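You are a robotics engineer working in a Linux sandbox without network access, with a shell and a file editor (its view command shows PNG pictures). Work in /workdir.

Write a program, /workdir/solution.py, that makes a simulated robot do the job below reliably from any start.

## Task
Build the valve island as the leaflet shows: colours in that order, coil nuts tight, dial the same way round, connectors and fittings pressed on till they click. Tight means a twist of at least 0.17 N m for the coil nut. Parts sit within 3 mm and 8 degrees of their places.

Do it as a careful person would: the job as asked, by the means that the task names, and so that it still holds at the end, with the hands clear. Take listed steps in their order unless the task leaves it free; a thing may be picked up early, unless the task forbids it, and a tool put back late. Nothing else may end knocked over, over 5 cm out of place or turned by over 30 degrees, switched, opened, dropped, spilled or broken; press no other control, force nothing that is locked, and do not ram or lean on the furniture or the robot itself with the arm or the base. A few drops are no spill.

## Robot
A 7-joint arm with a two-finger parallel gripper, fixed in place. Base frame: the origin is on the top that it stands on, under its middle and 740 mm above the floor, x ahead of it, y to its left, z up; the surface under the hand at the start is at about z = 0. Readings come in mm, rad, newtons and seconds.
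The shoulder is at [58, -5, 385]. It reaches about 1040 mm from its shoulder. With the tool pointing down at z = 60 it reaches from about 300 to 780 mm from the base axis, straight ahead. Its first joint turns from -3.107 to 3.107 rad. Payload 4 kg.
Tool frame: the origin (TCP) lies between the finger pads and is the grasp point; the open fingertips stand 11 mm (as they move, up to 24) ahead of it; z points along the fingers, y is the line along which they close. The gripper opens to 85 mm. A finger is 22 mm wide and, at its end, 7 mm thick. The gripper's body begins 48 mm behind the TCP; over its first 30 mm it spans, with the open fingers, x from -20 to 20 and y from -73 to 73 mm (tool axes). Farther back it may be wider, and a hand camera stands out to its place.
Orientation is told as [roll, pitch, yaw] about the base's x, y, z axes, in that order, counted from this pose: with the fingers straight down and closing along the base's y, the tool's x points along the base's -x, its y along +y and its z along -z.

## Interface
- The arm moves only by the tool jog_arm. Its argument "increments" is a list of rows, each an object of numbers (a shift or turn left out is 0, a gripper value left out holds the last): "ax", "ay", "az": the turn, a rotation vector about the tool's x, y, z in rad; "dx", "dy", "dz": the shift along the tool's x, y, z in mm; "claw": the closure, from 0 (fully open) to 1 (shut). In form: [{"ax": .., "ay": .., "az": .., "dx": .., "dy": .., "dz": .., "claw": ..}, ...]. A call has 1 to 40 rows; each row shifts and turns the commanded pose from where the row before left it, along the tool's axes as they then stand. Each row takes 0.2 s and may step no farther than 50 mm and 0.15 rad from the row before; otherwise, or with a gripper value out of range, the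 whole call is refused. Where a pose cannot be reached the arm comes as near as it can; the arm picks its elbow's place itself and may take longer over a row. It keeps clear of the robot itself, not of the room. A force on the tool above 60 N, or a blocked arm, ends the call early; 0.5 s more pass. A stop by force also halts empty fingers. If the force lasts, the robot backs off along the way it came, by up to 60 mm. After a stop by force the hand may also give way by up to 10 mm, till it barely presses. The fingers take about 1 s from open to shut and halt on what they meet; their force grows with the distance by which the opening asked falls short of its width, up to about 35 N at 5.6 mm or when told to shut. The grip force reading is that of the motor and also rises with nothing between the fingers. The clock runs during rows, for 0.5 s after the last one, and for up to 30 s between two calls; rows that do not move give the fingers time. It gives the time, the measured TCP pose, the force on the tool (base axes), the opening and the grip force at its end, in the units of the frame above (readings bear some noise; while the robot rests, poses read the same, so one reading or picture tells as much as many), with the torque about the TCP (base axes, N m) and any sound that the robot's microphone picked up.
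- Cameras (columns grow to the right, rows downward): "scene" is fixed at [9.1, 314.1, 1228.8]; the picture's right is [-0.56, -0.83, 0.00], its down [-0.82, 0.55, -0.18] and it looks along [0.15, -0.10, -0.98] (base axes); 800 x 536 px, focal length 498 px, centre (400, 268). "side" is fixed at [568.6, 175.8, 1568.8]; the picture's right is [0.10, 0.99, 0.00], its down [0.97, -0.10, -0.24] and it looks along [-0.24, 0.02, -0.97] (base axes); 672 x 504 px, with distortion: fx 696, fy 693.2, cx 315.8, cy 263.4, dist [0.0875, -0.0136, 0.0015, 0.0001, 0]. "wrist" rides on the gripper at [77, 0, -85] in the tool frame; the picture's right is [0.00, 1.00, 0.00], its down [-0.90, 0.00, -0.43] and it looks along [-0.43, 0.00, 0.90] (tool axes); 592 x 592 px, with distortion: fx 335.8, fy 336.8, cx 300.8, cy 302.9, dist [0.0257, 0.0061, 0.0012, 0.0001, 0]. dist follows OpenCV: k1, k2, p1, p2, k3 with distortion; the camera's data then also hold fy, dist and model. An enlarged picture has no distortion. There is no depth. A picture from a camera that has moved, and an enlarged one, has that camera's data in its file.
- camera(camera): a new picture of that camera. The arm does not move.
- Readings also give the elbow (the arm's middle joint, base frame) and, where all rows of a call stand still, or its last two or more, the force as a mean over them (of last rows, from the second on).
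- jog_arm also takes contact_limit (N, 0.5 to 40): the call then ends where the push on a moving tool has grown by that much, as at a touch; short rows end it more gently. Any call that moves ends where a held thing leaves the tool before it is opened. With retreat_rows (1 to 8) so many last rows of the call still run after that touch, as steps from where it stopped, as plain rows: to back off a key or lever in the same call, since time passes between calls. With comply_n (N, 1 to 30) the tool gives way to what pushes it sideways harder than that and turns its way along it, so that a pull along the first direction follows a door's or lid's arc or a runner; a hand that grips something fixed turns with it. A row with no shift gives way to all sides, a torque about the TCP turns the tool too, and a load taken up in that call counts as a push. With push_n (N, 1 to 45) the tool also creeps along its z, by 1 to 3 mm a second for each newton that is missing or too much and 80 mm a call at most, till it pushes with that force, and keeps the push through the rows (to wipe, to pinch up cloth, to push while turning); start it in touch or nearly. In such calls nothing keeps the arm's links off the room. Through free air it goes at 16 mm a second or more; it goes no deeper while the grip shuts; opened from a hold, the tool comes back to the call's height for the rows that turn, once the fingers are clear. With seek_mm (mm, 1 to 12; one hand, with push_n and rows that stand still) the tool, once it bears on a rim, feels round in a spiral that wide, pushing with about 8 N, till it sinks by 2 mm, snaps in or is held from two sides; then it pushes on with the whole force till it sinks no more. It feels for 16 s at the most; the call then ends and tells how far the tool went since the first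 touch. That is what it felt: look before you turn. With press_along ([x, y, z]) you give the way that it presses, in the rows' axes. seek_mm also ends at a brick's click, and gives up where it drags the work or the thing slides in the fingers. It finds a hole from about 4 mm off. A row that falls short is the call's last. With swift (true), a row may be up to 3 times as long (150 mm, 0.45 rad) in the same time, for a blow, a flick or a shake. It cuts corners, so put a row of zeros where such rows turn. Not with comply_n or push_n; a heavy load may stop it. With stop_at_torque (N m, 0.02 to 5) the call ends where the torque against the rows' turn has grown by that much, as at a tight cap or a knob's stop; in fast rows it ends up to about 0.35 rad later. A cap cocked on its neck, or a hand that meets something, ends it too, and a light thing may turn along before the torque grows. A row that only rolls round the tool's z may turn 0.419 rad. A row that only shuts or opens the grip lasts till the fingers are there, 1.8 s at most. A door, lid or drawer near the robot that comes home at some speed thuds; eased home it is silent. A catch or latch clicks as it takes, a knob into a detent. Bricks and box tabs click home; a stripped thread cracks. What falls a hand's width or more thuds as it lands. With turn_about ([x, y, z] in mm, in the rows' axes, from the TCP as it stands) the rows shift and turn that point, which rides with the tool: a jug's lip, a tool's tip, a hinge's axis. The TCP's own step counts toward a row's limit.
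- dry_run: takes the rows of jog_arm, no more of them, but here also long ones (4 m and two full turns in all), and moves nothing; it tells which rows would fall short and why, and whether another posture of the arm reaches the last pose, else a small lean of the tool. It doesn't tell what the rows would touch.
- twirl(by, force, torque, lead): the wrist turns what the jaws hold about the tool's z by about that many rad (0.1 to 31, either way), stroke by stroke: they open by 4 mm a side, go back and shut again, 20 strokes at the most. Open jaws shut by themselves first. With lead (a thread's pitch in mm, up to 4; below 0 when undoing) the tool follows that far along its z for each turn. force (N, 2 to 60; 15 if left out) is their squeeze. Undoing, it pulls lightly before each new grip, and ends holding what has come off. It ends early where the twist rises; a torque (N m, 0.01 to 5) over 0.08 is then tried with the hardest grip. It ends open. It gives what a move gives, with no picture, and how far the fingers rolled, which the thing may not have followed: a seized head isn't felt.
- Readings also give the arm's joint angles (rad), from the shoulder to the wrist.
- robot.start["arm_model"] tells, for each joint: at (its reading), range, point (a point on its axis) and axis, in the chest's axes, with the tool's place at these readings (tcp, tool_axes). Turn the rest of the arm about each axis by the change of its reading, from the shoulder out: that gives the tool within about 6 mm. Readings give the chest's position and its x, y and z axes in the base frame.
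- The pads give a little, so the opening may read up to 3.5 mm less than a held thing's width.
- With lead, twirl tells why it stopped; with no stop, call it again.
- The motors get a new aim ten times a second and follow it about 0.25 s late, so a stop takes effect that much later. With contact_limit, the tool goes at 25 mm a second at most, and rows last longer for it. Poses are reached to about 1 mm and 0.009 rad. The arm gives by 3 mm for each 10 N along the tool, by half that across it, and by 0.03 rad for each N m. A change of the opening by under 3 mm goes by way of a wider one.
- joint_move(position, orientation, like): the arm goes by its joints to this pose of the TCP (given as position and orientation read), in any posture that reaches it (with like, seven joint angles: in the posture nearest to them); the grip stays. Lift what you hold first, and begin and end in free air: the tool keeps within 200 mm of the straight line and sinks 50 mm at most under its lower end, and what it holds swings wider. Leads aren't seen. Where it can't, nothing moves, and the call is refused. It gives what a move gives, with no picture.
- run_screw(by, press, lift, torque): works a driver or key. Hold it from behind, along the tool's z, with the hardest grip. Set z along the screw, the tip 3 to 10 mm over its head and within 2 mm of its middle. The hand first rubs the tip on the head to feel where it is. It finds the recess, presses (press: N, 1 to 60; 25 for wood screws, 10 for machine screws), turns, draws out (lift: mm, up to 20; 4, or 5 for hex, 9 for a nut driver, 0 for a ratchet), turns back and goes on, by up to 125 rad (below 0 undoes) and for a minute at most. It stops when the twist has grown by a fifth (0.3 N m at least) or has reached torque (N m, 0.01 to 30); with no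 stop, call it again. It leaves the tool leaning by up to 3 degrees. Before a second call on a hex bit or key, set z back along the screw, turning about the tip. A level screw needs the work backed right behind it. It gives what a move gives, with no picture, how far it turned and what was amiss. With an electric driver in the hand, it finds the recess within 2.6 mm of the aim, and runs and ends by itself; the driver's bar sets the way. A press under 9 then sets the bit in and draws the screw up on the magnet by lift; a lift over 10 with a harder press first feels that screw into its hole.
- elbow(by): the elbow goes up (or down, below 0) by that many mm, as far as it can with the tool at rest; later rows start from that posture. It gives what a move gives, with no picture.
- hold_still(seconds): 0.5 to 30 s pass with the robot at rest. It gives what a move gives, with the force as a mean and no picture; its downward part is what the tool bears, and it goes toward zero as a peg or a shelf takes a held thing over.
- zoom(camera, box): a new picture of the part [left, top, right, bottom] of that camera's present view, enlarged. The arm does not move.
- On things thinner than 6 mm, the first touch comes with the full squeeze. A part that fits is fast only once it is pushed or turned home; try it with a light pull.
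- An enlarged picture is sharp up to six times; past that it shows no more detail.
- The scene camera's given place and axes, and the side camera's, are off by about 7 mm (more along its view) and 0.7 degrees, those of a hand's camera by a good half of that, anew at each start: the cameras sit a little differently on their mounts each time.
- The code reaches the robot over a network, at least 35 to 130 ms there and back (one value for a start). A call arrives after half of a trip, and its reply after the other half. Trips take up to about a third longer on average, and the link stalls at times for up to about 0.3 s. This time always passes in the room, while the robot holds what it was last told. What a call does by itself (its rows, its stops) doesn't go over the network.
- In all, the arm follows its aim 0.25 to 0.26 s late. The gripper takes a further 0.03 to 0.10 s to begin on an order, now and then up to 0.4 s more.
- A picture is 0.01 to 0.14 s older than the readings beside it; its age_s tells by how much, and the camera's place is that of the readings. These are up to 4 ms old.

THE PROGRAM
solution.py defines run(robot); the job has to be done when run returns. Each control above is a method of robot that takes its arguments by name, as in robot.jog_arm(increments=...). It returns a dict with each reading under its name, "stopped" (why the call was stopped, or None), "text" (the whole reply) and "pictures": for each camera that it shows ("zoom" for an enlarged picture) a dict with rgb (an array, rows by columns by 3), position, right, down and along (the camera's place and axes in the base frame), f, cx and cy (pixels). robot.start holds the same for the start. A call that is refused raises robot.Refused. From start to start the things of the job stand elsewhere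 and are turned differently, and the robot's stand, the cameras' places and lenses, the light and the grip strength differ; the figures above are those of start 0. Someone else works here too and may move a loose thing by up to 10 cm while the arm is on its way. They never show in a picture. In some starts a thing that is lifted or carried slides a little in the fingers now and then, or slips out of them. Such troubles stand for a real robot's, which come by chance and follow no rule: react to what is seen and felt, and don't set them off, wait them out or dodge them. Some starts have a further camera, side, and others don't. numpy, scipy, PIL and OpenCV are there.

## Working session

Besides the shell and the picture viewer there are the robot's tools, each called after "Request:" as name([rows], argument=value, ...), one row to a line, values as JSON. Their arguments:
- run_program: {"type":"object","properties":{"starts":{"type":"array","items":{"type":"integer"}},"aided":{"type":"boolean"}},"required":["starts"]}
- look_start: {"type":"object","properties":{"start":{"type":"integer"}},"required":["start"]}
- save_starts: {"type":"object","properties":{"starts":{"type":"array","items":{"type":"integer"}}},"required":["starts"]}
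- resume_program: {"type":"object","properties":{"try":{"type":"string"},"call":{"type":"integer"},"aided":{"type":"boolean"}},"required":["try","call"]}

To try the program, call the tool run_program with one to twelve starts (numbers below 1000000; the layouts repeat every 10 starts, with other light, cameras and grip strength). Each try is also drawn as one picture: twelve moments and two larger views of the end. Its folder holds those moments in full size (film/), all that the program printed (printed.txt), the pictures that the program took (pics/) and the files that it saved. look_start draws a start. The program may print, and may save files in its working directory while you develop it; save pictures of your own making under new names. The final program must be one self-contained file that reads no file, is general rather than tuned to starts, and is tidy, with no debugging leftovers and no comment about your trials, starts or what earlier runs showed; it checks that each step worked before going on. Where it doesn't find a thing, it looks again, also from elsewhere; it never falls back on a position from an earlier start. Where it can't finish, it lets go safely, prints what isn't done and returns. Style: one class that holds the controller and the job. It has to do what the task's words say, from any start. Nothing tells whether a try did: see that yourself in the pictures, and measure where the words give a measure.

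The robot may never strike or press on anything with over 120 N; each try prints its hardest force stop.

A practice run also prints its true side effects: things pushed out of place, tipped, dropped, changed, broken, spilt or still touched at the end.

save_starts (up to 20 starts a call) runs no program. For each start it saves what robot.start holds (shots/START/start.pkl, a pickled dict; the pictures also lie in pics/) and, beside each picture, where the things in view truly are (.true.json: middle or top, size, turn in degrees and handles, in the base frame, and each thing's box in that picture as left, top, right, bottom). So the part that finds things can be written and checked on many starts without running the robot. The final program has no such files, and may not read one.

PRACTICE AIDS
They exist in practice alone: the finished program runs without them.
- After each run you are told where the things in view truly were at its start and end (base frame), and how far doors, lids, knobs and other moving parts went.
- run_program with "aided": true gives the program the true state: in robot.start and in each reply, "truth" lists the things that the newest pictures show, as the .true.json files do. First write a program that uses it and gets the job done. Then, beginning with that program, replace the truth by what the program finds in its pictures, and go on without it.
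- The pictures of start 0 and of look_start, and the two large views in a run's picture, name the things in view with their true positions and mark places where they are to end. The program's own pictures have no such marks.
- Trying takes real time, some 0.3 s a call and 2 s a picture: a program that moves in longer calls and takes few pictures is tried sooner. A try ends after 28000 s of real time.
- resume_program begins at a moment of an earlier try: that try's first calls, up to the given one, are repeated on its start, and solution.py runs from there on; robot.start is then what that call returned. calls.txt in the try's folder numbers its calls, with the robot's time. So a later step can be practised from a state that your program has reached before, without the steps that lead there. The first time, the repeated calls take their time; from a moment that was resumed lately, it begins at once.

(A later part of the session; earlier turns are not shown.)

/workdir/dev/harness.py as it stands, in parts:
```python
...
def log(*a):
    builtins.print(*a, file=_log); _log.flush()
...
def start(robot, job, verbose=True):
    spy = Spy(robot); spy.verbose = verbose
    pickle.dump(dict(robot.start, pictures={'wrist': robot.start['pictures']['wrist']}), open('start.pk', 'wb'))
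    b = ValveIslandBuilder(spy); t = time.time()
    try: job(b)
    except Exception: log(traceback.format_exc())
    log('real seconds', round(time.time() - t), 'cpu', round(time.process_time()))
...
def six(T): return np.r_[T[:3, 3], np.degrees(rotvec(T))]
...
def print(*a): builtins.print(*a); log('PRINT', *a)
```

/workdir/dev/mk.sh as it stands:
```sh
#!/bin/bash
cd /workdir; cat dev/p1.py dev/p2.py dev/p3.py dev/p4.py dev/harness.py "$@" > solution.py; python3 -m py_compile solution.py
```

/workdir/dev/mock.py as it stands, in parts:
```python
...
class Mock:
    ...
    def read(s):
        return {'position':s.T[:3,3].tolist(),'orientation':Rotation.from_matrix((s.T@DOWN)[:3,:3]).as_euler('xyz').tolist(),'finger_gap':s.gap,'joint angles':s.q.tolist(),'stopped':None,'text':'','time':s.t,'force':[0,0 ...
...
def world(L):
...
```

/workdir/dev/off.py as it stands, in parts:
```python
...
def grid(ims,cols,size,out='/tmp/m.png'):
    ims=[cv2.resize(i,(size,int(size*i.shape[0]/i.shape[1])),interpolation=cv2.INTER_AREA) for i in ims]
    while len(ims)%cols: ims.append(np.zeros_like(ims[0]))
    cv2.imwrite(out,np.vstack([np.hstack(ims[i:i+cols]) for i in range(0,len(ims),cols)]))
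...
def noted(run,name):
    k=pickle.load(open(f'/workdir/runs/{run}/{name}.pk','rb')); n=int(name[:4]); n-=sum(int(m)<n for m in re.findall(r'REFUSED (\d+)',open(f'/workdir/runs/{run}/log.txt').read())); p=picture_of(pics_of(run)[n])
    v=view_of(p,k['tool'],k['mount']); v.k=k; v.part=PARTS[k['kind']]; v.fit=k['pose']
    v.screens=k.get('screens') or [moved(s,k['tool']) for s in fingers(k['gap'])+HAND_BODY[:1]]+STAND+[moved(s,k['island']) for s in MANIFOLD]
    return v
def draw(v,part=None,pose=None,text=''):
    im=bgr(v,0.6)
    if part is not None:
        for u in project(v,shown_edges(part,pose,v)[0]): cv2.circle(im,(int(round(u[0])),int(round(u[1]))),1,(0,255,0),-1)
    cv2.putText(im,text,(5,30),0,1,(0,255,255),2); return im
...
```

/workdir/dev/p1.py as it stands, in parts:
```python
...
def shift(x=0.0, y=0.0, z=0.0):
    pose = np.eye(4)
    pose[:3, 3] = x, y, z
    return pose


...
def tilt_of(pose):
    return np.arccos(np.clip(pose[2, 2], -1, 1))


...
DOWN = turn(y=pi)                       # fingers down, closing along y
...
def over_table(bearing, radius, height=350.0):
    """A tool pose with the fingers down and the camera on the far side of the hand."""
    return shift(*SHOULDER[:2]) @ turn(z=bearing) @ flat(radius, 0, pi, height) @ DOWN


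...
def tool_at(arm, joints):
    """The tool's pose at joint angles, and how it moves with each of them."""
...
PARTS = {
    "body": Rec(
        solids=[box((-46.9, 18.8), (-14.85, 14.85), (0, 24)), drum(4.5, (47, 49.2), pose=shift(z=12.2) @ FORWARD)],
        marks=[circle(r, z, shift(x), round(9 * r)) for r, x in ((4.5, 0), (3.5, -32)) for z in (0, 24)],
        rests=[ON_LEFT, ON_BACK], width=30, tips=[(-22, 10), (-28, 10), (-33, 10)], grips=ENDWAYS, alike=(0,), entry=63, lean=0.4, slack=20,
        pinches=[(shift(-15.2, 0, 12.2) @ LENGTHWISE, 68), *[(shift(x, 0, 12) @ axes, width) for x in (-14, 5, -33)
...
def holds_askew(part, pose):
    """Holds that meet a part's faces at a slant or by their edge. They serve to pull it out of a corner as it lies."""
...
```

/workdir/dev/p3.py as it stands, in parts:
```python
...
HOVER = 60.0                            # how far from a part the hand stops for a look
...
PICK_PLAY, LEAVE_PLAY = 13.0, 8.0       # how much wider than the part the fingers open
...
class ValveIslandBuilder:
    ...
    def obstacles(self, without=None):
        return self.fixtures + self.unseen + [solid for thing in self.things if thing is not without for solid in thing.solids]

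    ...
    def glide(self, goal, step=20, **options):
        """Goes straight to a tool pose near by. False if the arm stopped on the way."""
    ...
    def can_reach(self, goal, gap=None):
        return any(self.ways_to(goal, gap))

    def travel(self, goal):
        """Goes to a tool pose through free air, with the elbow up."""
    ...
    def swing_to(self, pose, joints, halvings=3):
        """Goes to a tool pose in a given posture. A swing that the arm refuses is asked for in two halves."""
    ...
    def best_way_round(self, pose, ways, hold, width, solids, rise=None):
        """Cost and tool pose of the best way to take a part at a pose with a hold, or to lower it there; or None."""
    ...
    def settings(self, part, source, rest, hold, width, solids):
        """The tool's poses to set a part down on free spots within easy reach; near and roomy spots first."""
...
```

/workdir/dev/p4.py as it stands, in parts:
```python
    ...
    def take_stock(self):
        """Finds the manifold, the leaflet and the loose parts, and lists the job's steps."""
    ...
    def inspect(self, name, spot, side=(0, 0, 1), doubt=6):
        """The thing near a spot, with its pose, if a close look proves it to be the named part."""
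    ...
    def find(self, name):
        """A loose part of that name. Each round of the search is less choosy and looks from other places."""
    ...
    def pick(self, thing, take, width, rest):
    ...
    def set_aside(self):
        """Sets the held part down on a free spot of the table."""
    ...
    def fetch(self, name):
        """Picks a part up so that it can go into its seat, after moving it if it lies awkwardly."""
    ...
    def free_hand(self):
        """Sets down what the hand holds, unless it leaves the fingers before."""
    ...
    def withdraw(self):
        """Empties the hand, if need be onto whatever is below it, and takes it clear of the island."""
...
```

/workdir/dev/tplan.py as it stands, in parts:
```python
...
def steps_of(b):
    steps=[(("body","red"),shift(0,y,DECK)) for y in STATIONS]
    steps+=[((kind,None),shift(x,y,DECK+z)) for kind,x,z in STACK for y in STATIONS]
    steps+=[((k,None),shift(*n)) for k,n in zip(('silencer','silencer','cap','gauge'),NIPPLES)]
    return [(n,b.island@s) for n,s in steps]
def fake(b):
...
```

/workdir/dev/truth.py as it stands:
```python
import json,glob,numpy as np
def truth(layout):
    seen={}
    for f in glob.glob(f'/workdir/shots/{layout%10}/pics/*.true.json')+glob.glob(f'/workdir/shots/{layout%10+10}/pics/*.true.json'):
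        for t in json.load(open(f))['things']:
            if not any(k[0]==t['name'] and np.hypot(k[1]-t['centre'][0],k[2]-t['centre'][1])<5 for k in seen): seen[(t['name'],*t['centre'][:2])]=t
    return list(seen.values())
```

```bash
cd /workdir; sed -n '/^ok tangle/,$p' runs/029_start0/log.txt | sed -E 's/ T \[[^]]*\]//; s/ +/ /g; s/, /,/g; s/F \[[^]]*\] gap [0-9. ]*//; s/([0-9]\.[0-9]{2})[0-9]+/\1/g' | cut -c1-180 | tail -n 26; cat /tmp/tp1.txt /tmp/tp2.txt | cut -c1-200
```

```text
ok tangle [ 1.1 0.39 0.19 2.4 0.07 0.2 -0.96]
 115 joint_move 0 t 232.1 [291.5,331.4,200.9] [-0.32,0.32,-3.09] q [1.07,0.39,0.08,2.4,-0.32,-0.1,-0.58] dq 0.02 
ok tangle [ 1.07 0.39 0.08 2.4 -0.32 -0.1 -0.58]
 116 joint_move 0 t 234.5 [298.6,340.4,197.5] [-0.38,0.33,3.08] q [0.8,0.45,-0.29,2.4,-0.88,-0.29,-0.12] dq 0.02 
ok tangle [ 0.8 0.45 -0.29 2.4 -0.88 -0.29 -0.12]
 117 joint_move 0 t 236.7 [326.3,291.0,204.3] [-0.29,0.40,2.94] q [0.53,0.49,-0.65,2.4,-1.38,-0.58,0.28] dq 0.05 
ok tangle [ 0.53 0.49 -0.65 2.4 -1.38 -0.58 0.28]
 118 joint_move 0 t 238.8 [294.0,237.1,203.5] [-0.08,0.33,3.08] q [0.27,0.52,-0.99,2.4,-1.78,-0.73,0.75] dq 0.05 
ok tangle [ 0.27 0.53 -0.99 2.4 -1.78 -0.73 0.75]
 119 joint_move 0 t 241.2 [260.8,203.2,261.3] [-0.00,0.21,3.13] q [-0.11,0.38,-1.36,2.32,-2.32,-0.84,1.32] dq 0.00 
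ok tangle [-0.11 0.38 -1.36 2.32 -2.32 -0.84 1.32]
withdraw
 120 joint_move 0 t 245.6 [470.9,243.6,210.2] [-0.38,0.38,2.93] q [-0.02,0.58,-0.7,2.23,-1.19,-0.32,0.64] dq 0.03 
 121 joint_move 0 t 251.2 [421.3,35.3,71.5] [-0.00,0.00,3.13] q [0.09,0.77,-0.0,2.15,-0.02,0.22,-0.08] dq 0.02 
 122 hold_still 0 {'seconds': 0.5} t 252.2 [421.5,35.5,71.5] [-0.00,0.00,3.13] q [0.09,0.77,-0.0,2.15,-0.02,0.22,-0.08] 
in hand [-0.02 -0.44 -0.02 -0.03 0.22 -0.12] 0.88 wide [-0.32 -0.44 -0.43 -0.04 0.29 -0.12] 0.87 gap 22.0
 124 jog_arm 24 {'contact_limit': 3} t 258.4 [421.7,35.1,31.9] [-0.00,0.00,3.13] q [0.09,0.88,-0.0,2.14,-0.02,0.12,-0.08] stopped in row 23: the force on the tool changed by as muc
 125 jog_arm 1 t 259.3 [421.7,35.1,31.8] [-0.00,0.00,3.13] q [0.09,0.88,-0.0,2.14,-0.02,0.12,-0.08] 
 126 jog_arm 4 t 260.7 [422.8,35.6,82.1] [-0.00,0.00,3.13] q [0.09,0.74,-0.0,2.15,-0.02,0.25,-0.08] 
 127 joint_move 0 t 264.2 [389.8,-225.9,349.8] [0.00,0.0,2.54] q [-0.58,0.27,0.03,1.73,-0.01,1.14,0.01] dq 0.03 
done None
real seconds 252 cpu 15
0 survey moves 11 t 45 cpu 0.4
0 made room 16 2  [0.00>0.00 lean 0.29 w30 at [178. 146.]]
0 coil moves 11 t 47 cpu 1.4  [0.00>0.00 lean 0.29 w28 at [424. 684.]] [0.00>0.00 lean 0.00 w28 at [256. 472.]]
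0 connector moves 11 t 63 cpu 2.5  [0.00>0.00 lean 0.20 w22 at [ 157. -175.]] [0.00>0.00 lean 0.00 w22 at [ 225. -317.]]
0 connector moves 12 t 66 cpu 1.9  [0.00>0.00 lean 0.20 w22 at [  68. -192.]] [0.00>0.00 lean 0.04 w22 at [ 159. -343.]]
0 total moves 169 t 752
1 survey moves 12 t 47 cpu 0.4
1 made room 17 3 
1 total moves 162 t 674
2 survey moves 10 t 44 cpu 0.4
2 made room 21 4  [0.00>0.00 lean 0.00 w22 at [378. 108.]]
2 nut moves 9 t 58 cpu 2.9  [0.00>0.00 lean 0.10 w24 at [ 250. -146.]] [0.00>0.00 lean 0.00 w24 at [ 167. -385.]]
2 connector moves 13 t 77 cpu 3.5  [0.00>0.00 lean 0.69 w30 at [145. -33.]] [0.00>0.00 lean 0.00 w22 at [ 159. -351.]]
2 total moves 183 t 838
3 survey moves 11 t 47 cpu 0.4
cap: the hand cannot get at it
3 made room 27 18  [0.00>0.00 lean 0.29 w64 at [192.  71.]]
3 body moves 12 t 84 cpu 2.3  [0.00>0.00 lean 0.00 w30 at [133. 248.]] [0.00>0.00 lean 0.12 w30 at [359. 196.]]
3 nut moves 7 t 23 cpu 0.8  [0.00>0.00 lean 0.00 w24 at [ 421. -223.]] q [ 0.04  0.55 -0.    2.52  0.    0.07 -0.04]
3 total moves 166 t 761
4 survey moves 11 t 47 cpu 0.4
4 made room 19 2 
4 gauge moves 10 t 67 cpu 7.7  [0.00>0.00 lean 0.10 w38 at [ 523. -162.]] [0.00>0.00 lean 0.04 w38 at [ 481. -230.]]
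4 total moves 167 t 737
5 survey moves 11 t 47 cpu 0.4
5 made room 30 7  [0.00>0.00 lean 0.00 w64 at [370.  75.]] [0.00>0.00 lean 0.20 w24 at [ 209. -127.]]
5 nut moves 6 t 23 cpu 0.8  [0.00>0.00 lean 0.00 w24 at [ 325. -459.]] q [-0.01  0.55 -0.    2.52  0.    0.07  0.01]
5 total moves 178 t 745
6 survey moves 12 t 47 cpu 0.4
6 made room 24 4  [0.00>0.00 lean 0.20 w24 at [ 153. -183.]]
6 coil moves 7 t 35 cpu 1.0  [0.00>0.00 lean 0.04 w28 at [406. -20.]] q [ 0.39  0.65 -0.03  2.43 -0.    0.09  2.73]
6 nut moves 8 t 31 cpu 0.8  [0.00>0.00 lean 0.00 w24 at [ 120. -390.]] q [ 0.    0.55  0.    2.52  0.    0.07 -0.  ]
6 connector moves 6 t 26 cpu 1.2  [0.00>0.00 lean 0.12 w22 at [ 415. -358.]] q [ 0.35  0.62 -0.08  2.43 -0.01  0.2   2.74]
6 connector moves 13 t 62 cpu 2.3  [0.00>0.00 lean 0.00 w30 at [ 514. -409.]] [0.00>0.00 lean 0.16 w22 at [ 285. -426.]]
6 total moves 174 t 767
7 survey moves 10 t 44 cpu 0.4
7 made room 26 6  [0.00>0.00 lean 0.00 w68 at [159. 249.]]
7 nut moves 11 t 65 cpu 2.9  [0.00>0.00 lean 0.10 w24 at [ 278. -103.]] [0.00>0.00 lean 0.00 w24 at [ 190. -336.]]
7 nut moves 14 t 63 cpu 3.5  [0.00>0.00 lean 0.10 w24 at [ 567. -105.]] [0.00>0.00 lean 0.00 w24 at [ 394. -344.]]
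7 total moves 178 t 783
8 survey moves 12 t 48 cpu 0.5
8 made room 14 1 
8 coil moves 12 t 58 cpu 2.2  [0.00>0.00 lean 0.00 w64 at [428. 115.]] [0.00>0.00 lean 0.00 w28 at [427. 384.]]
8 connector moves 14 t 69 cpu 2.3  [0.00>0.00 lean 0.39 w30 at [  43. -171.]] [0.00>0.00 lean 0.04 w22 at [ 194. -459.]]
8 total moves 159 t 667
9 survey moves 10 t 43 cpu 0.4
9 made room 27 5  [0.00>0.00 lean 0.29 w30 at [179. 148.]]
9 ('connector', None) none
9 total moves 164 t 703
```

```bash
cd /workdir; cat > /tmp/t3.py <<'E'
__name__='x'
exec(open('/workdir/dev/tplan.py').read())
b=world(3); b.things=[t for t in b.things if t.spot[0]>-50]; fake(b); b.glide(shift(z=50)@b.aim); b.steps=steps_of(b)
for t in b.things: print(t.name,t.spot.round())
E
python3 /tmp/t3.py | tr '\n' ';'; grep -h -A3 "^walls" runs/027_start63/log.txt | cut -c1-200; grep -E "^(located|move|take|=====)" runs/027_start63/log.txt | grep -A3 -E "cap|gauge" | cut -c1-150
cat > dev/e7.py <<'E'
def job(b):
    b.take_stock()
    b.fetch(("connector", None))
    def go(q, tag):
        q=np.array(q,float); pose=tool_at(b.arm,q)[0]
        try:
            b.swing_to(pose,q); log('ok',tag,np.array(b.reading['joint angles'])); return True
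        except b.robot.Refused as e: log('no',tag); return False
        except RuntimeError as e: log('stopped',tag,e); return False
    for target in ([0.104,0.446,-0.679,2.22,-1.158,-0.16,0.66],[-0.60,0.495,-0.68,2.236,-1.158,-0.215,0.685],[0.325,0.276,-0.685,2.27,-1.167,-0.033,0.278]):
        b.travel(over_table(0,380))
        for q in ([1.09,0.39,0.18,2.40,0.1,0.2,-1.0],[1.09,0.39,0.1,2.40,-0.3,-0.1,-0.6],[0.8,0.45,-0.3,2.40,-0.9,-0.3,-0.1],[0.5,0.5,-0.7,2.40,-1.4,-0.6,0.3],[0.24,0.55,-1.04,2.40,-1.78,-0.76,0.75],[-0.11,0.38,-1.36,2.32,-2.32,-0.84,1.32]):
            go(q,'tangle')
        log('TARGET')
        go(target,'target')
    log('withdraw')
    b.withdraw()
    log('done', b.load)
def run(robot): start(robot, job)
E
dev/mk.sh dev/e7.py
```

```text
('body', 'red') [199. 392.  14.];('coil', None) [247. 291.  14.];('body', 'red') [386.  63.  14.];('coil', None) [192.  71.  14.];('body', 'red') [133. 248.  14.];('coil', None) [ 406. -101.   14.];('body', 'red') [343. 189.  14.];('coil', None) [458. 361.  14.];('nut', None) [ 421. -223.   14.];('connector', None) [ 395. -313.   14.];('nut', None) [ 163. -497.   14.];('connector', None) [ 384. -559.   14.];('nut', None) [ 160. -290.   14.];('connector', None) [ 333. -383.   14.];('nut', None) [ 470. -392.   14.];('connector', None) [ 323. -638.   14.];('silencer', None) [ 315. -525.   14.];('gauge', None) [ 360. -436.   14.];('silencer', None) [ 154. -356.   14.];('cap', None) [404.  70.  14.];('cap', None) [  57. -484.   14.];walls [array([  0. , 751.5]), array([-303.5,    0. ]), array([    0. , -1011.5]), array([919.5,   0. ])]
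   78 joint_move 0  t 137.4 [300.5, 301.6, 181.2] [-0.049, 0.183, -2.906] F [-0.1, 0.5, 0.0] T [-0.04, 0.0, 0.01] gap 85.5 0.1 q [1.0, 0.45, 0.05, 2.2, 0.2, 0.32, -0.9] dq 0.00  
   79 joint_move 0  t 139.9 [361.2, 85.6, 141.1] [0.002, 0.436, 2.358] F [0.3, 0.2, -0.3] T [0.0, 0.03, 0.02] gap 85.5 0.0 q [1.22, 0.69, 0.72, 2.44, -0.02, 0.08, -1.41] dq 0.14  
   80 hold_still 0 {'seconds': 0.5} t 141.0 [361.2, 85.9, 141.1] [0.004, 0.438, 2.36] F [0.0, -0.2, 0.6] T [-0.01, 0.03, -0.03] gap 85.5 0.0 q [1.23, 0.69, 0.72, 2.44, -0.02, 0.08, -1.41]   
===== ('cap', None) 1846.8 2214
located ('cap', None) [  58.16 -490.24    0.      0.      0.     -0.  ] 0.98 1.2
take [  58.16 -490.24   31.99    0.     -0.     90.  ] hold [ 0.    0.   31.99  0.   -0.   90.  ]
===== ('gauge', None) 1883.4 2252
located ('gauge', None) [ 364.14 -440.99    0.      0.      0.     15.16] 0.94 0.1
take [ 364.14 -440.99   35.83    0.     -0.    150.16] hold [  0.     0.    35.83   0.    -0.   135.  ]
```

Request:
run_program(starts=[0])

```text
start 0: the program ran to its end; ended at 316 s after 157 calls; force stops 0; side effects: none; picture: runs/030_start0/film.png
truly, at the start (base frame, mm): valve body middle [174.0, 583.0, 12.0], turned 109.0 degrees; solenoid coil middle [76.0, 306.0, 15.0], turned -141.0 degrees; valve body middle [519.0, 460.0, 12.0], turned -158.0 degrees; solenoid coil middle [365.0, 431.0, 15.0], turned -114.0 degrees; valve body middle [306.0, 654.0, 12.0], turned 171.0 degrees; solenoid coil middle [218.0, 440.0, 15.0], turned -40.0 degrees; valve body middle [373.0, 524.0, 12.0], turned -28.0 degrees; solenoid coil middle [424.0, 684.0, 15.0], turned 15.0 degrees; coil nut middle [379.0, -239.0, 7.0], turned 104.0 degrees; coil connector middle [178.0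, 146.0, 13.0], turned -12.0 degrees; coil nut middle [489.0, -114.0, 7.0], turned -155.0 degrees; coil connector middle [68.0, -192.0, 13.0], turned 30.0 degrees; coil nut middle [222.0, -257.0, 7.0], turned 163.0 degrees; coil connector middle [407.0, -49.0, 13.0], turned -68.0 degrees; coil nut middle [322.0, -290.0, 7.0], turned 68.0 degrees; coil connector middle [157.0, -175.0, 13.0], turned 78.0 degrees
truly, at the end (base frame, mm): valve body middle [174.0, 583.0, 12.0], turned 109.0 degrees; solenoid coil middle [76.0, 306.0, 15.0], turned -141.0 degrees; valve body middle [519.0, 460.0, 12.0], turned -158.0 degrees; solenoid coil middle [365.0, 431.0, 15.0], turned -114.0 degrees; valve body middle [306.0, 654.0, 12.0], turned 171.0 degrees; solenoid coil middle [218.0, 440.0, 15.0], turned -40.0 degrees; valve body middle [373.0, 524.0, 12.0], turned -28.0 degrees; solenoid coil middle [424.0, 684.0, 15.0], turned 15.0 degrees; coil nut middle [379.0, -239.0, 7.0], turned 104.0 degrees; coil connector middle [419.0, 36.0, 13.0], turned -90.0 degrees; coil nut middle [489.0, -114.0, 7.0], turned -155.0 degrees; coil connector middle [68.0, -192.0, 13.0], turned 30.0 degrees; coil nut middle [222.0, -257.0, 7.0], turned 163.0 degrees; coil connector middle [407.0, -49.0, 13.0], turned -68.0 degrees; coil nut middle [322.0, -290.0, 7.0], turned 68.0 degrees; coil connector middle [157.0, -175.0, 13.0], turned 78.0 degrees
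```

```bash
cd /workdir; grep -A8 TARGET runs/030_start0/log.txt | sed -E 's/ T \[[^]]*\]//; s/ +/ /g; s/, /,/g; s/F \[[^]]*\] gap [0-9. ]*//; s/([0-9]\.[0-9]{2})[0-9]+/\1/g' | cut -c1-180 | head -n 30
```

```text
TARGET
 REFUSED 120 joint_move {'position': [429.06,321.01,262.28],'orientation': [-0.46,0.44,3.13],'like': [0.10,0.44,-0.67,2.22,-1.15,-0.16,0.66]} it found no way there; nothing moved
 121 joint_move 0 t 242.9 [383.3,286.6,270.6] [-0.32,0.41,3.04] q [-0.01,0.42,-1.02,2.26,-1.74,-0.5,1.0] dq 0.01 
 122 joint_move 0 t 246.2 [429.0,321.2,262.8] [-0.45,0.44,3.14] q [0.13,0.44,-0.65,2.22,-1.18,-0.15,0.67] dq 0.03 
ok target [ 0.13 0.44 -0.65 2.22 -1.18 -0.15 0.67]
 REFUSED 123 joint_move {'position': [440.0,0.0,350.0],'orientation': [0.0,-2.22e-16,3.14],'like': [-0.00,0.23,0.00,1.78,-0.00,1.12,0.00]} it found no way there; nothing moved
 REFUSED 124 joint_move {'position': [471.19,258.13,307.12],'orientation': [-0.44,0.32,-3.00],'like': [0.06,0.33,-0.32,2.00,-0.59,0.48,0.33]} it found no way there; nothing moved
 125 joint_move 0 t 248.0 [457.8,316.6,292.3] [-0.52,0.41,-3.08] q [0.07,0.39,-0.52,2.11,-0.82,0.16,0.44] dq 0.07 
 126 joint_move 0 t 249.7 [471.4,258.5,307.7] [-0.44,0.32,-3.01] q [0.08,0.33,-0.3,2.0,-0.6,0.5,0.35] dq 0.02 
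--
TARGET
 134 joint_move 0 t 271.5 [539.2,-5.0,239.1] [-0.41,0.43,2.45] q [-0.65,0.52,-0.75,2.24,-1.21,-0.26,0.74] dq 0.07 
ok target [-0.65 0.52 -0.75 2.24 -1.21 -0.26 0.74]
 REFUSED 135 joint_move {'position': [440.0,0.0,350.0],'orientation': [0.0,-2.22e-16,3.14],'like': [-0.00,0.23,0.00,1.78,-0.00,1.12,0.00]} it found no way there; nothing moved
 REFUSED 136 joint_move {'position': [540.62,102.02,294.69],'orientation': [-0.45,0.33,2.92],'like': [-0.32,0.37,-0.37,2.01,-0.60,0.43,0.37]} it found no way there; nothing moved
 137 joint_move 0 t 273.3 [565.0,68.4,275.1] [-0.51,0.41,2.66] q [-0.47,0.44,-0.54,2.12,-0.95,0.1,0.6] dq 0.04 
 138 joint_move 0 t 275.1 [540.5,102.3,295.2] [-0.45,0.33,2.92] q [-0.32,0.37,-0.37,2.01,-0.6,0.44,0.37] dq 0.01 
 139 joint_move 0 t 277.9 [439.8,0.1,350.5] [0.00,0.0,3.13] q [-0.02,0.23,-0.02,1.78,0.01,1.13,-0.01] dq 0.02 
 140 joint_move 0 t 281.7 [267.4,242.4,174.6] [-0.07,0.16,-3.11] q [1.09,0.39,0.19,2.4,0.05,0.2,-0.94] dq 0.06 
--
TARGET
 REFUSED 146 joint_move {'position': [308.88,394.92,306.00],'orientation': [-0.63,0.27,3.08],'like': [0.32,0.27,-0.68,2.27,-1.16,-0.03,0.27]} it found no way there; nothing moved
 147 joint_move 0 t 295.2 [336.6,326.9,289.9] [-0.43,0.38,2.98] q [0.11,0.33,-1.02,2.29,-1.75,-0.44,0.8] dq 0.02 
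 REFUSED 148 joint_move {'position': [308.88,394.92,306.00],'orientation': [-0.63,0.27,3.08],'like': [0.32,0.27,-0.68,2.27,-1.16,-0.03,0.27]} it found no way there; nothing moved
 149 joint_move 0 t 296.8 [332.5,372.8,304.2] [-0.58,0.34,3.00] q [0.22,0.3,-0.85,2.28,-1.43,-0.23,0.52] dq 0.03 
 150 joint_move 0 t 298.5 [308.7,394.8,306.2] [-0.63,0.27,3.08] q [0.33,0.27,-0.68,2.27,-1.18,-0.03,0.3] dq 0.02 
ok target [ 0.33 0.27 -0.68 2.27 -1.18 -0.03 0.29]
withdraw
 151 joint_move 0 t 303.1 [421.3,36.1,71.3] [-0.00,-0.00,3.13] q [0.1,0.77,0.0,2.14,-0.02,0.23,-0.08] dq 0.02 
```

```bash
cd /workdir
grep -nE "^(located|lying|PRINT|=====|seated)" runs/024_start51/log.txt | head -24 | cut -c1-130; ls runs/024_start51/*.pk | xargs -n1 basename | head -40 | tr '\n' ' '
```

```text
67:located ('silencer', None) [376.21 -88.5    0.     0.     0.     0.01] 0.75 1.8
71:located ('silencer', None) [394.63   8.02   0.     0.     0.     0.  ] 0.8 1.8
76:located ('coil', None) [301.97 324.31   0.     0.     0.   175.3 ] 0.75 0.1
80:located ('body', 'yellow') [ 398.73  171.99    0.     -0.     -0.   -159.33] 0.88 0.8
82:===== ('body', 'blue') 191.0 154
85:located ('body', 'blue') [361.69 606.28   0.     0.     0.   140.64] 0.85 0.9
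110:seated [-0.01 -0.07  0.64  0.    0.    0.36] 0.73
111:===== ('body', 'red') 235.3 194
117:located ('body', 'red') [272.53 632.49   0.     0.     0.   -83.54] 0.89 0.7
131:PRINT red body: it slipped out of the fingers
137:located ('body', 'red') [224.65 648.15  14.85 -81.23  45.96 -45.96] 0.89 1.1
140:lying [224.66 648.11  14.85 -81.23  45.97 -45.97] 1.57 0.87
166:located ('body', 'red') [472.69 323.93  14.85 -84.94 -35.12  35.12] 0.89 1.2
169:lying [472.68 324.06  14.85 -84.94 -35.12  35.12] 1.57 0.86
197:located ('body', 'red') [ 269.38 -302.31    0.      0.      0.    -44.94] 0.93 0.7
201:lying [ 269.32 -302.35    0.      0.      0.    -44.94] 0.0 0.89
233:seated [ 0.01 -0.01 -0.98  0.    0.   -0.23] 0.8
234:===== ('body', 'green') 458.9 385
240:located ('body', 'green') [139.83 415.77   0.     0.     0.   -61.85] 0.89 0.6
264:seated [ 0.01  0.01 -0.61  0.    0.    0.13] 0.93
265:===== ('body', 'yellow') 509.5 428
271:located ('body', 'yellow') [ 398.62  172.1     0.     -0.     -0.   -159.34] 0.88 0.8
295:seated [-0.03  0.05 -1.23  0.    0.   -0.05] 0.9
296:===== ('coil', None) 553.7 465
0090a.pk 0094a.pk 0099a.pk 0103a.pk 0107a.pk 0111b.pk 0114b.pk 0122c.pk 0128d.pk 0135a.pk 0139b.pk 0142b.pk 0154a.pk 0157e.pk 0164b.pk 0167b.pk 0174c.pk 0182a.pk 0185e.pk 0191b.pk 0194b.pk 0203c.pk 0212a.pk 0216e.pk 0220b.pk 0223b.pk 0231c.pk 0236c.pk 0242d.pk 0249a.pk 0253b.pk 0256b.pk 0263c.pk 0269d.pk 0276a.pk 0280b.pk 0283b.pk 0290c.pk 0296d.pk 0304a.pk xargs: basename: terminated by signal 13
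```

```bash
cd /workdir; cat > /tmp/r.py <<'E'
exec(open('/workdir/dev/off.py').read())
ims=[]
for n in '0135a 0139b 0154a 0157e 0185e 0212a 0216e 0220b'.split():
    v=noted('024_start51',n); ims.append(draw(v,text=n))
grid(ims,4,420)
E
python3 /tmp/r.py
```

```text
(no output)
```

View /tmp/m.png

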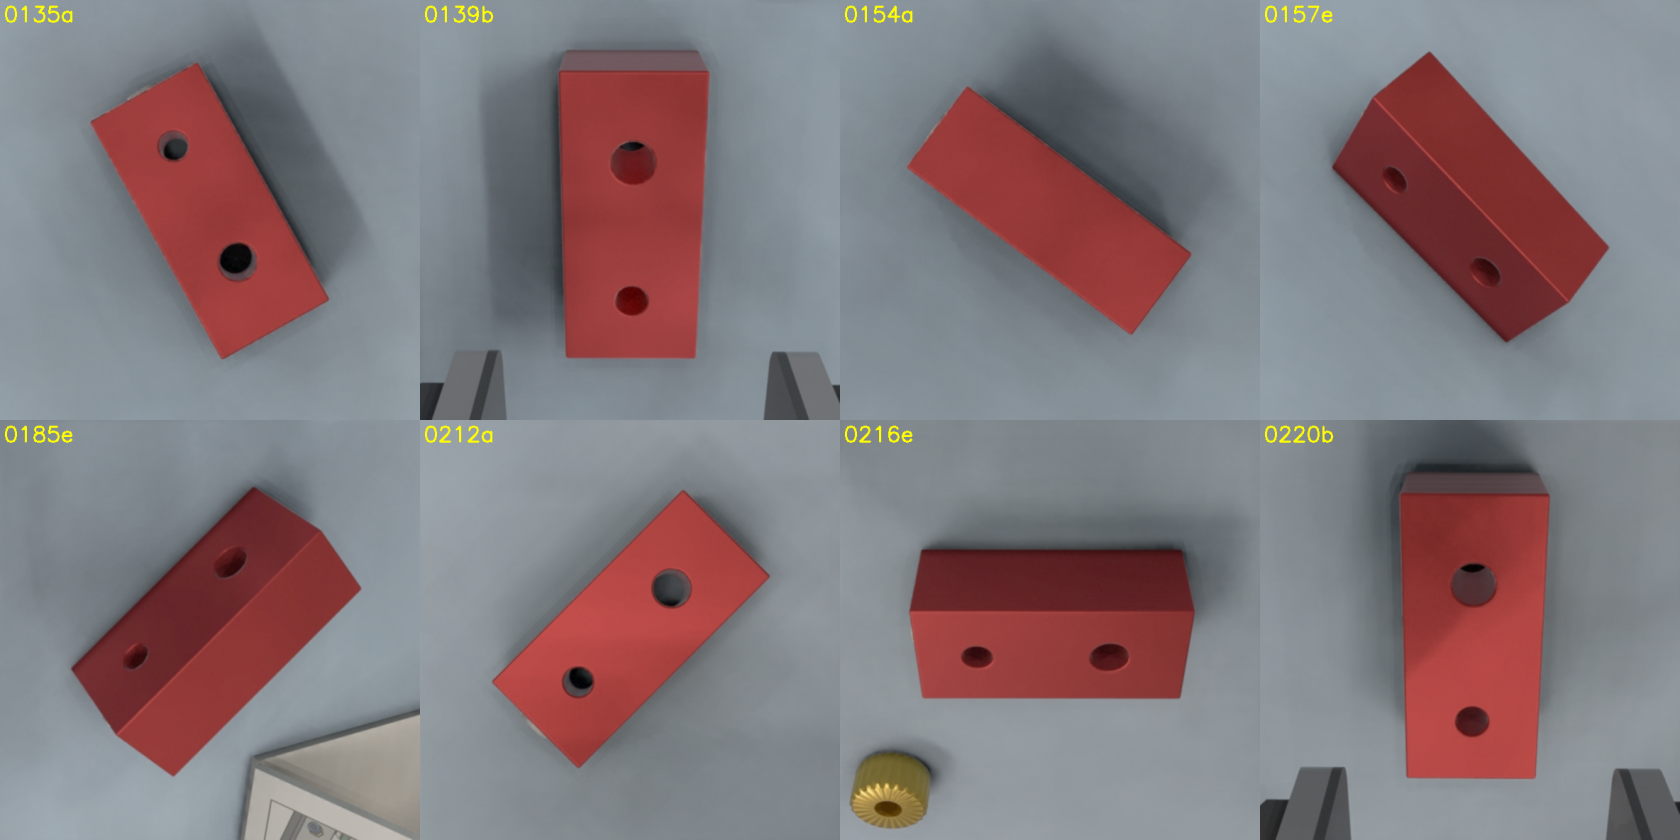

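```bash
cd /workdir; cat dev/tort.py; cat dev/tfall.py
```

```text
def near_truth(b, spot):
    for t in b.robot.truth or []:
        t = t if isinstance(t, dict) else {}
        if 'centre' in t and np.hypot(t['centre'][0] - spot[0], t['centre'][1] - spot[1]) < 35: log('      truth', {k: v for k, v in t.items() if k in ('name', 'centre', 'yaw', 'tilt', 'size')})
def right_it(b, name, spot, flip):
    part = PARTS[name[0]]
    for i in range(7):
        thing = b.inspect(name, spot); near_truth(b, spot)
        if thing is None:
            log('TT', name, 'NOT PROVEN', [(t.name, round(t.unlike[name], 1)) for t in b.things if norm(t.spot - spot) < 30]); return False
        log('TT', name, 'tilt', round(tilt_of(thing.pose), 2), thing.spot[:2])
        if flip and abs(tilt_of(thing.pose) - 1.57) < 0.2:
            solids = b.obstacles(thing); head = resting(part, ON_HEAD)
            for hold, width, end in holds_for_moving(part, thing.pose, head):
                if b.best_way_round(thing.pose, (0,), hold, width, solids) and next(b.settings(part, thing.spot, end, hold, width, solids), None) is not None and b.can_reach(thing.pose @ hold @ shift(z=-HOVER), width + PICK_PLAY):
                    log('TT flipping'); b.pick(thing, thing.pose @ hold, width, end); b.set_aside(); spot = b.things[-1].spot; flip = False; break
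            if not flip:
                b.forget(b.things[-1]); continue
        if tilt_of(thing.pose) < 0.2: return True
        b.move_aside(thing); spot = b.things[-1].spot
def torture(b):
    rng = np.random.default_rng(int(b.robot.start['pictures']['wrist']['rgb'].sum()))
    b.take_stock()
    stack = round(b.island[1, 3]) in (210, 10, 110)
    pick = [0, 4, 8, 12] if stack else [16, 18, 19]
    order = [b.steps[i] for i in pick]; b.steps = order + [s for i, s in enumerate(b.steps) if i not in pick]
    for name, seat in order:
        log('=====', name, b.reading['time'])
        for n in range(1 if stack else 2):
            try:
                b.fetch(name); known = [t.spot for t in b.things]; put = b.plan_setting()
                pose = shift(z=75) @ put @ turn(y=rng.choice([-1, 1]) * rng.uniform(0.55, 0.75)) @ turn(x=rng.uniform(-0.3, 0.3))
                for k in range(8):
                    cand = shift(*put[:3, 3]) @ turn(z=k * pi / 4) @ shift(*-put[:3, 3]) @ pose
                    if b.room_at(cand, b.obstacles(), 85) > 10 and b.can_reach(cand): break
                b.travel(cand); b.load = None; b.open_to(85); b.rest()
                b.fall = (cand[:3, 3], cand[:3, 3]); b.fallen.add(name); b.look_round_fall()
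                new = sorted([t for t in b.things if all(norm(t.spot - k) > 25 for k in known)], key=lambda t: norm(t.spot - cand[:3, 3]))
                log('TT dropped', name, cand[:3, 3], [(t.name, round(t.unlike[name], 1), t.spot[:2]) for t in new])
                if new: log('TT result', name, right_it(b, name, new[0].spot, name[0] != 'body' and (name[0] == 'nut' or rng.random() < 0.5)))
            except RuntimeError as e:
                log('TT TROUBLE', name, e); b.free_hand()
        try: b.mount_part(name, seat)
        except RuntimeError as e:
            log('TT MOUNT FAILED', name, e); b.free_hand()
            if stack: return
        b.steps.pop(0)
def run(robot): start(robot, torture)
import sys,os
args=sys.argv[1:]; sys.argv=sys.argv[:1]; __name__='x'
exec(open('/workdir/dev/tplan.py').read())
def case(seed):
    rng=np.random.default_rng(seed)
    L=rng.integers(10); b=world(L); fake(b); b.glide(shift(z=50)@b.aim); y=ISLAND_Y[L]
    b.walls=[box((far,far+400),(-1500,1500),(-20,1500),turn(z=a)) for a,far in ((0,720),(pi/2,y+545),(pi,104),(-pi/2,822-y))]
    b.things=[t for t in b.things if t.spot[0]>-50]
    steps=steps_of(b); k=rng.integers(20); name,seat=steps[k]; part=PARTS[name[0]]
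    src=None
    for nm,s in steps[:k+1]:
        own=[t for t in b.things if t.name==nm]
        src=min(own,key=lambda t:norm(t.spot-s[:3,3])) if own else None
        if src: b.forget(src)
    if src is None: return None
    for nm,s in steps[:k]: b.mounted+=[moved(x,s) for x in PARTS[nm[0]].solids]
    b.steps=steps[k:]; src=src.spot
    rest=part.rests[rng.integers(len(part.rests))]; R=turn(z=rng.random()*7)@rest; pts=carry(R,part.points)
    solids=[s for s in b.obstacles()]
    room=lambda p:clearance(pts+[p[0],p[1],0],solids,5)
    way=seat[:3,3]-src; way[2]=0; go=min(max(0,rng.uniform(-2,2.5))*110,norm(way))
    p=src+way/norm(way)*go
    if room(p)<1:
        if clearance(pts+[p[0],p[1],0],b.mounted,5)<1 and rng.random()<0.35: return 'island',name,p
        for _ in range(200):
            p=p+np.r_[rng.normal(0,10,2),0]
            if room(p)>=1: break
    d=85*np.exp(rng.normal(0,0.6))*(0.6 if name[0] in('body','coil') else 1); a=rng.random()*7; v=np.array([np.cos(a),np.sin(a),0])*3
    while d>0:
        d-=3
        if room(p+v)<0.5:
            d*=0.3; a=rng.random()*7; v=np.array([np.cos(a),np.sin(a),0])*3
        else: p=p+v
    pose=shift(p[0],p[1])@R; b.things.append(thing_at(name,pose)); b.survey=lambda o=0:None; b.L=L
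    b.where={k:round(clearance(carry(pose,part.points),s,99)) for k,s in dict(stand=STAND,leaf=b.leaflet,wall=b.walls,isl=b.mounted,things=[s for t in b.things[:-1] for s in t.solids]).items()}
    return b,name,seat,pose
def test(seed):
    c=case(seed)
    if c is None: return
    if c[0]=='island': print(seed,'ISLAND',c[1][0],flush=True); return
    b,name,seat,pose=c; t0=time.process_time()
    if min(b.where.values())>75 and not os.environ.get('ALL'): print(seed,'open',flush=True); return
    try: b.fetch(name); b.line_up(seat); r='ok'
    except RuntimeError as e: r='FAIL '+str(e)
    print(seed,r,name[0],'L',b.L,pose[:2,3].round(),f'tilt {tilt_of(pose):.1f}',{k:v for k,v in b.where.items() if v<60},f'{b.msg.count("[")//2} picks {time.process_time()-t0:.0f}s',b.msg if os.environ.get('MSG') else '',flush=True)
if args:
    for seed in (range(*map(int,args[0].split(':'))) if ':' in args[0] else map(int,args)): test(seed)
```

```bash
cd /workdir; cat > dev/e8.py <<'E'
def job(b):
    rng = np.random.default_rng(int(b.robot.start['pictures']['wrist']['rgb'].sum()))
    b.take_stock()
    for name in [("connector", None), ("coil", None), ("body", "red"), ("nut", None), ("cap", None), ("silencer", None), ("gauge", None), ("connector", None)]:
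        for rep in range(2):
            try:
                thing = b.find(name); part = PARTS[name[0]]; solids = b.obstacles(thing)
                log('TT', name, 'tilt', round(tilt_of(thing.pose), 2), thing.spot[:2])
                opts = [o for o in holds_askew(part, thing.pose) if min(abs(o[1] - w) for _, w in part.pinches) > 1]
                opts = [opts[i] for i in sorted(rng.choice(len(opts) // 2, min(150, len(opts) // 2), replace=False))]
                opts = opts[rng.integers(len(opts) // 2):]
                for hold, width, rest in opts:
                    if (b.best_way_round(thing.pose, (0,), hold, width, thing.solids + solids) and next(b.settings(part, thing.spot, rest, hold, width, solids), None) is not None
                            and b.can_reach(thing.pose @ hold @ shift(z=-HOVER), width + PICK_PLAY)):
                        break
                else:
                    log('TT none'); continue
                log('TT hold', six(hold @ DOWN), 'width', round(width, 1))
                b.pick(thing, thing.pose @ hold, width, rest)
                log('TT gap', b.gap)
                b.set_aside()
                spot = b.things[-1].spot; t = b.inspect(name, spot)
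                log('TT set', t and (round(tilt_of(t.pose), 2), np.round(t.spot - spot)))
            except RuntimeError as e:
                log('TT TROUBLE', name, e); b.free_hand()
    b.withdraw()
def run(robot): start(robot, job)
E
dev/mk.sh dev/e8.py
```

```text
(no output)
```

Request:
run_program(starts=[21,24,27])

```text
start 21: the program ran to its end; ended at 975 s after 540 calls; force stops 0; side effects: none; picture: runs/031_start21/film.png
truly, at the start (base frame, mm): valve body middle [373.0, 597.0, 12.0], turned 51.0 degrees; solenoid coil middle [477.0, 467.0, 15.0], turned 96.0 degrees; valve body middle [271.0, 647.0, 12.0], turned -174.0 degrees; solenoid coil middle [250.0, 409.0, 15.0], turned -45.0 degrees; valve body middle [133.0, 429.0, 12.0], turned -152.0 degrees; solenoid coil middle [317.0, 323.0, 15.0], turned 85.0 degrees; valve body middle [413.0, 178.0, 12.0], turned 111.0 degrees; solenoid coil middle [369.0, 438.0, 15.0], turned 76.0 degrees; coil nut middle [168.0, -311.0, 7.0], turned -113.0 degrees; coil connector middle [463.0, -438.0, 13.0], turned -63.0 degrees; coil nut middle [447.0, -222.0, 7.0], turned 135.0 degrees; coil connector middle [448.0, 3.0, 13.0], turned -91.0 degrees; coil nut middle [260.0, -196.0, 7.0], turned 133.0 degrees; coil connector middle [385.0, -266.0, 13.0], turned 114.0 degrees; coil nut middle [376.0, -324.0, 7.0], turned -31.0 degrees; coil connector middle [147.0, -501.0, 13.0], turned -95.0 degrees
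truly, at the end (base frame, mm): valve body middle [373.0, 597.0, 12.0], turned 51.0 degrees; solenoid coil middle [477.0, 467.0, 15.0], turned 96.0 degrees; valve body middle [184.0, -440.0, 12.0], turned 65.0 degrees; solenoid coil middle [250.0, 409.0, 15.0], turned -45.0 degrees; valve body middle [133.0, 429.0, 12.0], turned -152.0 degrees; solenoid coil middle [287.0, -258.0, 15.0], turned 134.0 degrees; valve body middle [413.0, 178.0, 12.0], turned 111.0 degrees; solenoid coil middle [369.0, 438.0, 15.0], turned 76.0 degrees; coil nut middle [223.0, -322.0, 7.0], turned 30.0 degrees; coil connector middle [463.0, -438.0, 13.0], turned -63.0 degrees; coil nut middle [447.0, -222.0, 7.0], turned 135.0 degrees; coil connector middle [428.0, 316.0, 13.0], turned 134.0 degrees; coil nut middle [260.0, -196.0, 7.0], turned 133.0 degrees; coil connector middle [422.0, -378.0, 13.0], turned 53.0 degrees; coil nut middle [376.0, -324.0, 7.0], turned -31.0 degrees; coil connector middle [147.0, -501.0, 13.0], turned -95.0 degrees

start 24: the program ran to its end; ended at 1086 s after 579 calls; force stops 0; side effects: none; picture: runs/031_start24/film.png
truly, at the start (base frame, mm): valve body middle [241.0, 381.0, 12.0], turned 27.0 degrees; solenoid coil middle [158.0, 293.0, 15.0], turned 79.0 degrees; valve body middle [410.0, 257.0, 12.0], turned -167.0 degrees; solenoid coil middle [145.0, 473.0, 15.0], turned 73.0 degrees; valve body middle [281.0, 530.0, 12.0], turned 16.0 degrees; solenoid coil middle [396.0, 421.0, 15.0], turned -159.0 degrees; valve body middle [505.0, 519.0, 12.0], turned -171.0 degrees; solenoid coil middle [335.0, 334.0, 15.0], turned 125.0 degrees; coil nut middle [390.0, -33.0, 7.0], turned 97.0 degrees; coil connector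 middle [573.0, -219.0, 13.0], turned -54.0 degrees; coil nut middle [383.0, -116.0, 7.0], turned 163.0 degrees; coil connector middle [388.0, 42.0, 13.0], turned 74.0 degrees; coil nut middle [173.0, -309.0, 7.0], turned -89.0 degrees; coil connector middle [558.0, -371.0, 13.0], turned 129.0 degrees; coil nut middle [262.0, -377.0, 7.0], turned 36.0 degrees; coil connector middle [381.0, -193.0, 13.0], turned -61.0 degrees
truly, at the end (base frame, mm): valve body middle [241.0, 381.0, 12.0], turned 27.0 degrees; solenoid coil middle [224.0, -488.0, 15.0], turned 140.0 degrees; valve body middle [308.0, -264.0, 12.0], turned -102.0 degrees; solenoid coil middle [145.0, 473.0, 15.0], turned 73.0 degrees; valve body middle [281.0, 530.0, 12.0], turned 16.0 degrees; solenoid coil middle [396.0, 421.0, 15.0], turned -159.0 degrees; valve body middle [505.0, 519.0, 12.0], turned -171.0 degrees; solenoid coil middle [335.0, 334.0, 15.0], turned 125.0 degrees; coil nut middle [390.0, -33.0, 7.0], turned 97.0 degrees; coil connector middle [573.0, -219.0, 13.0], turned -54.0 degrees; coil nut middle [383.0, -116.0, 7.0], turned 163.0 degrees; coil connector middle [409.0, -191.0, 13.0], turned -29.0 degrees; coil nut middle [173.0, -309.0, 7.0], turned -89.0 degrees; coil connector middle [558.0, -371.0, 13.0], turned 129.0 degrees; coil nut middle [298.0, -370.0, 7.0], turned -179.0 degrees; coil connector middle [345.0, -429.0, 13.0], turned 126.0 degrees

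start 27: the program ran to its end; ended at 905 s after 487 calls; force stops 0; side effects: none; picture: runs/031_start27/film.png
truly, at the start (base frame, mm): valve body middle [162.0, 608.0, 12.0], turned -40.0 degrees; solenoid coil middle [185.0, 409.0, 15.0], turned 160.0 degrees; valve body middle [159.0, 249.0, 12.0], turned 24.0 degrees; solenoid coil middle [290.0, 680.0, 15.0], turned -114.0 degrees; valve body middle [403.0, 611.0, 12.0], turned -95.0 degrees; solenoid coil middle [455.0, 536.0, 15.0], turned 6.0 degrees; valve body middle [322.0, 496.0, 12.0], turned -61.0 degrees; solenoid coil middle [428.0, 345.0, 15.0], turned 174.0 degrees; coil nut middle [258.0, -221.0, 7.0], turned -125.0 degrees; coil connector middle [416.0, 270.0, 13.0], turned -79.0 degrees; coil nut middle [278.0, -103.0, 7.0], turned -59.0 degrees; coil connector middle [505.0, -252.0, 13.0], turned -35.0 degrees; coil nut middle [567.0, -105.0, 7.0], turned 120.0 degrees; coil connector middle [286.0, -166.0, 13.0], turned -115.0 degrees; coil nut middle [347.0, -225.0, 7.0], turned 31.0 degrees; coil connector middle [456.0, -134.0, 13.0], turned -157.0 degrees
truly, at the end (base frame, mm): valve body middle [162.0, 608.0, 12.0], turned -40.0 degrees; solenoid coil middle [185.0, 409.0, 15.0], turned 160.0 degrees; valve body middle [159.0, -345.0, 12.0], turned -171.0 degrees; solenoid coil middle [290.0, 680.0, 15.0], turned -114.0 degrees; valve body middle [403.0, 611.0, 12.0], turned -95.0 degrees; solenoid coil middle [455.0, 536.0, 15.0], turned 6.0 degrees; valve body middle [322.0, 496.0, 12.0], turned -61.0 degrees; solenoid coil middle [402.0, -370.0, 15.0], turned 39.0 degrees; coil nut middle [252.0, -218.0, 7.0], turned -134.0 degrees; coil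 connector middle [422.0, 240.0, 13.0], turned -49.0 degrees; coil nut middle [278.0, -103.0, 7.0], turned -59.0 degrees; coil connector middle [505.0, -252.0, 13.0], turned -35.0 degrees; coil nut middle [567.0, -105.0, 7.0], turned 120.0 degrees; coil connector middle [286.0, -166.0, 13.0], turned -115.0 degrees; coil nut middle [347.0, -225.0, 7.0], turned 31.0 degrees; coil connector middle [489.0, -131.0, 13.0], turned -82.0 degrees
```

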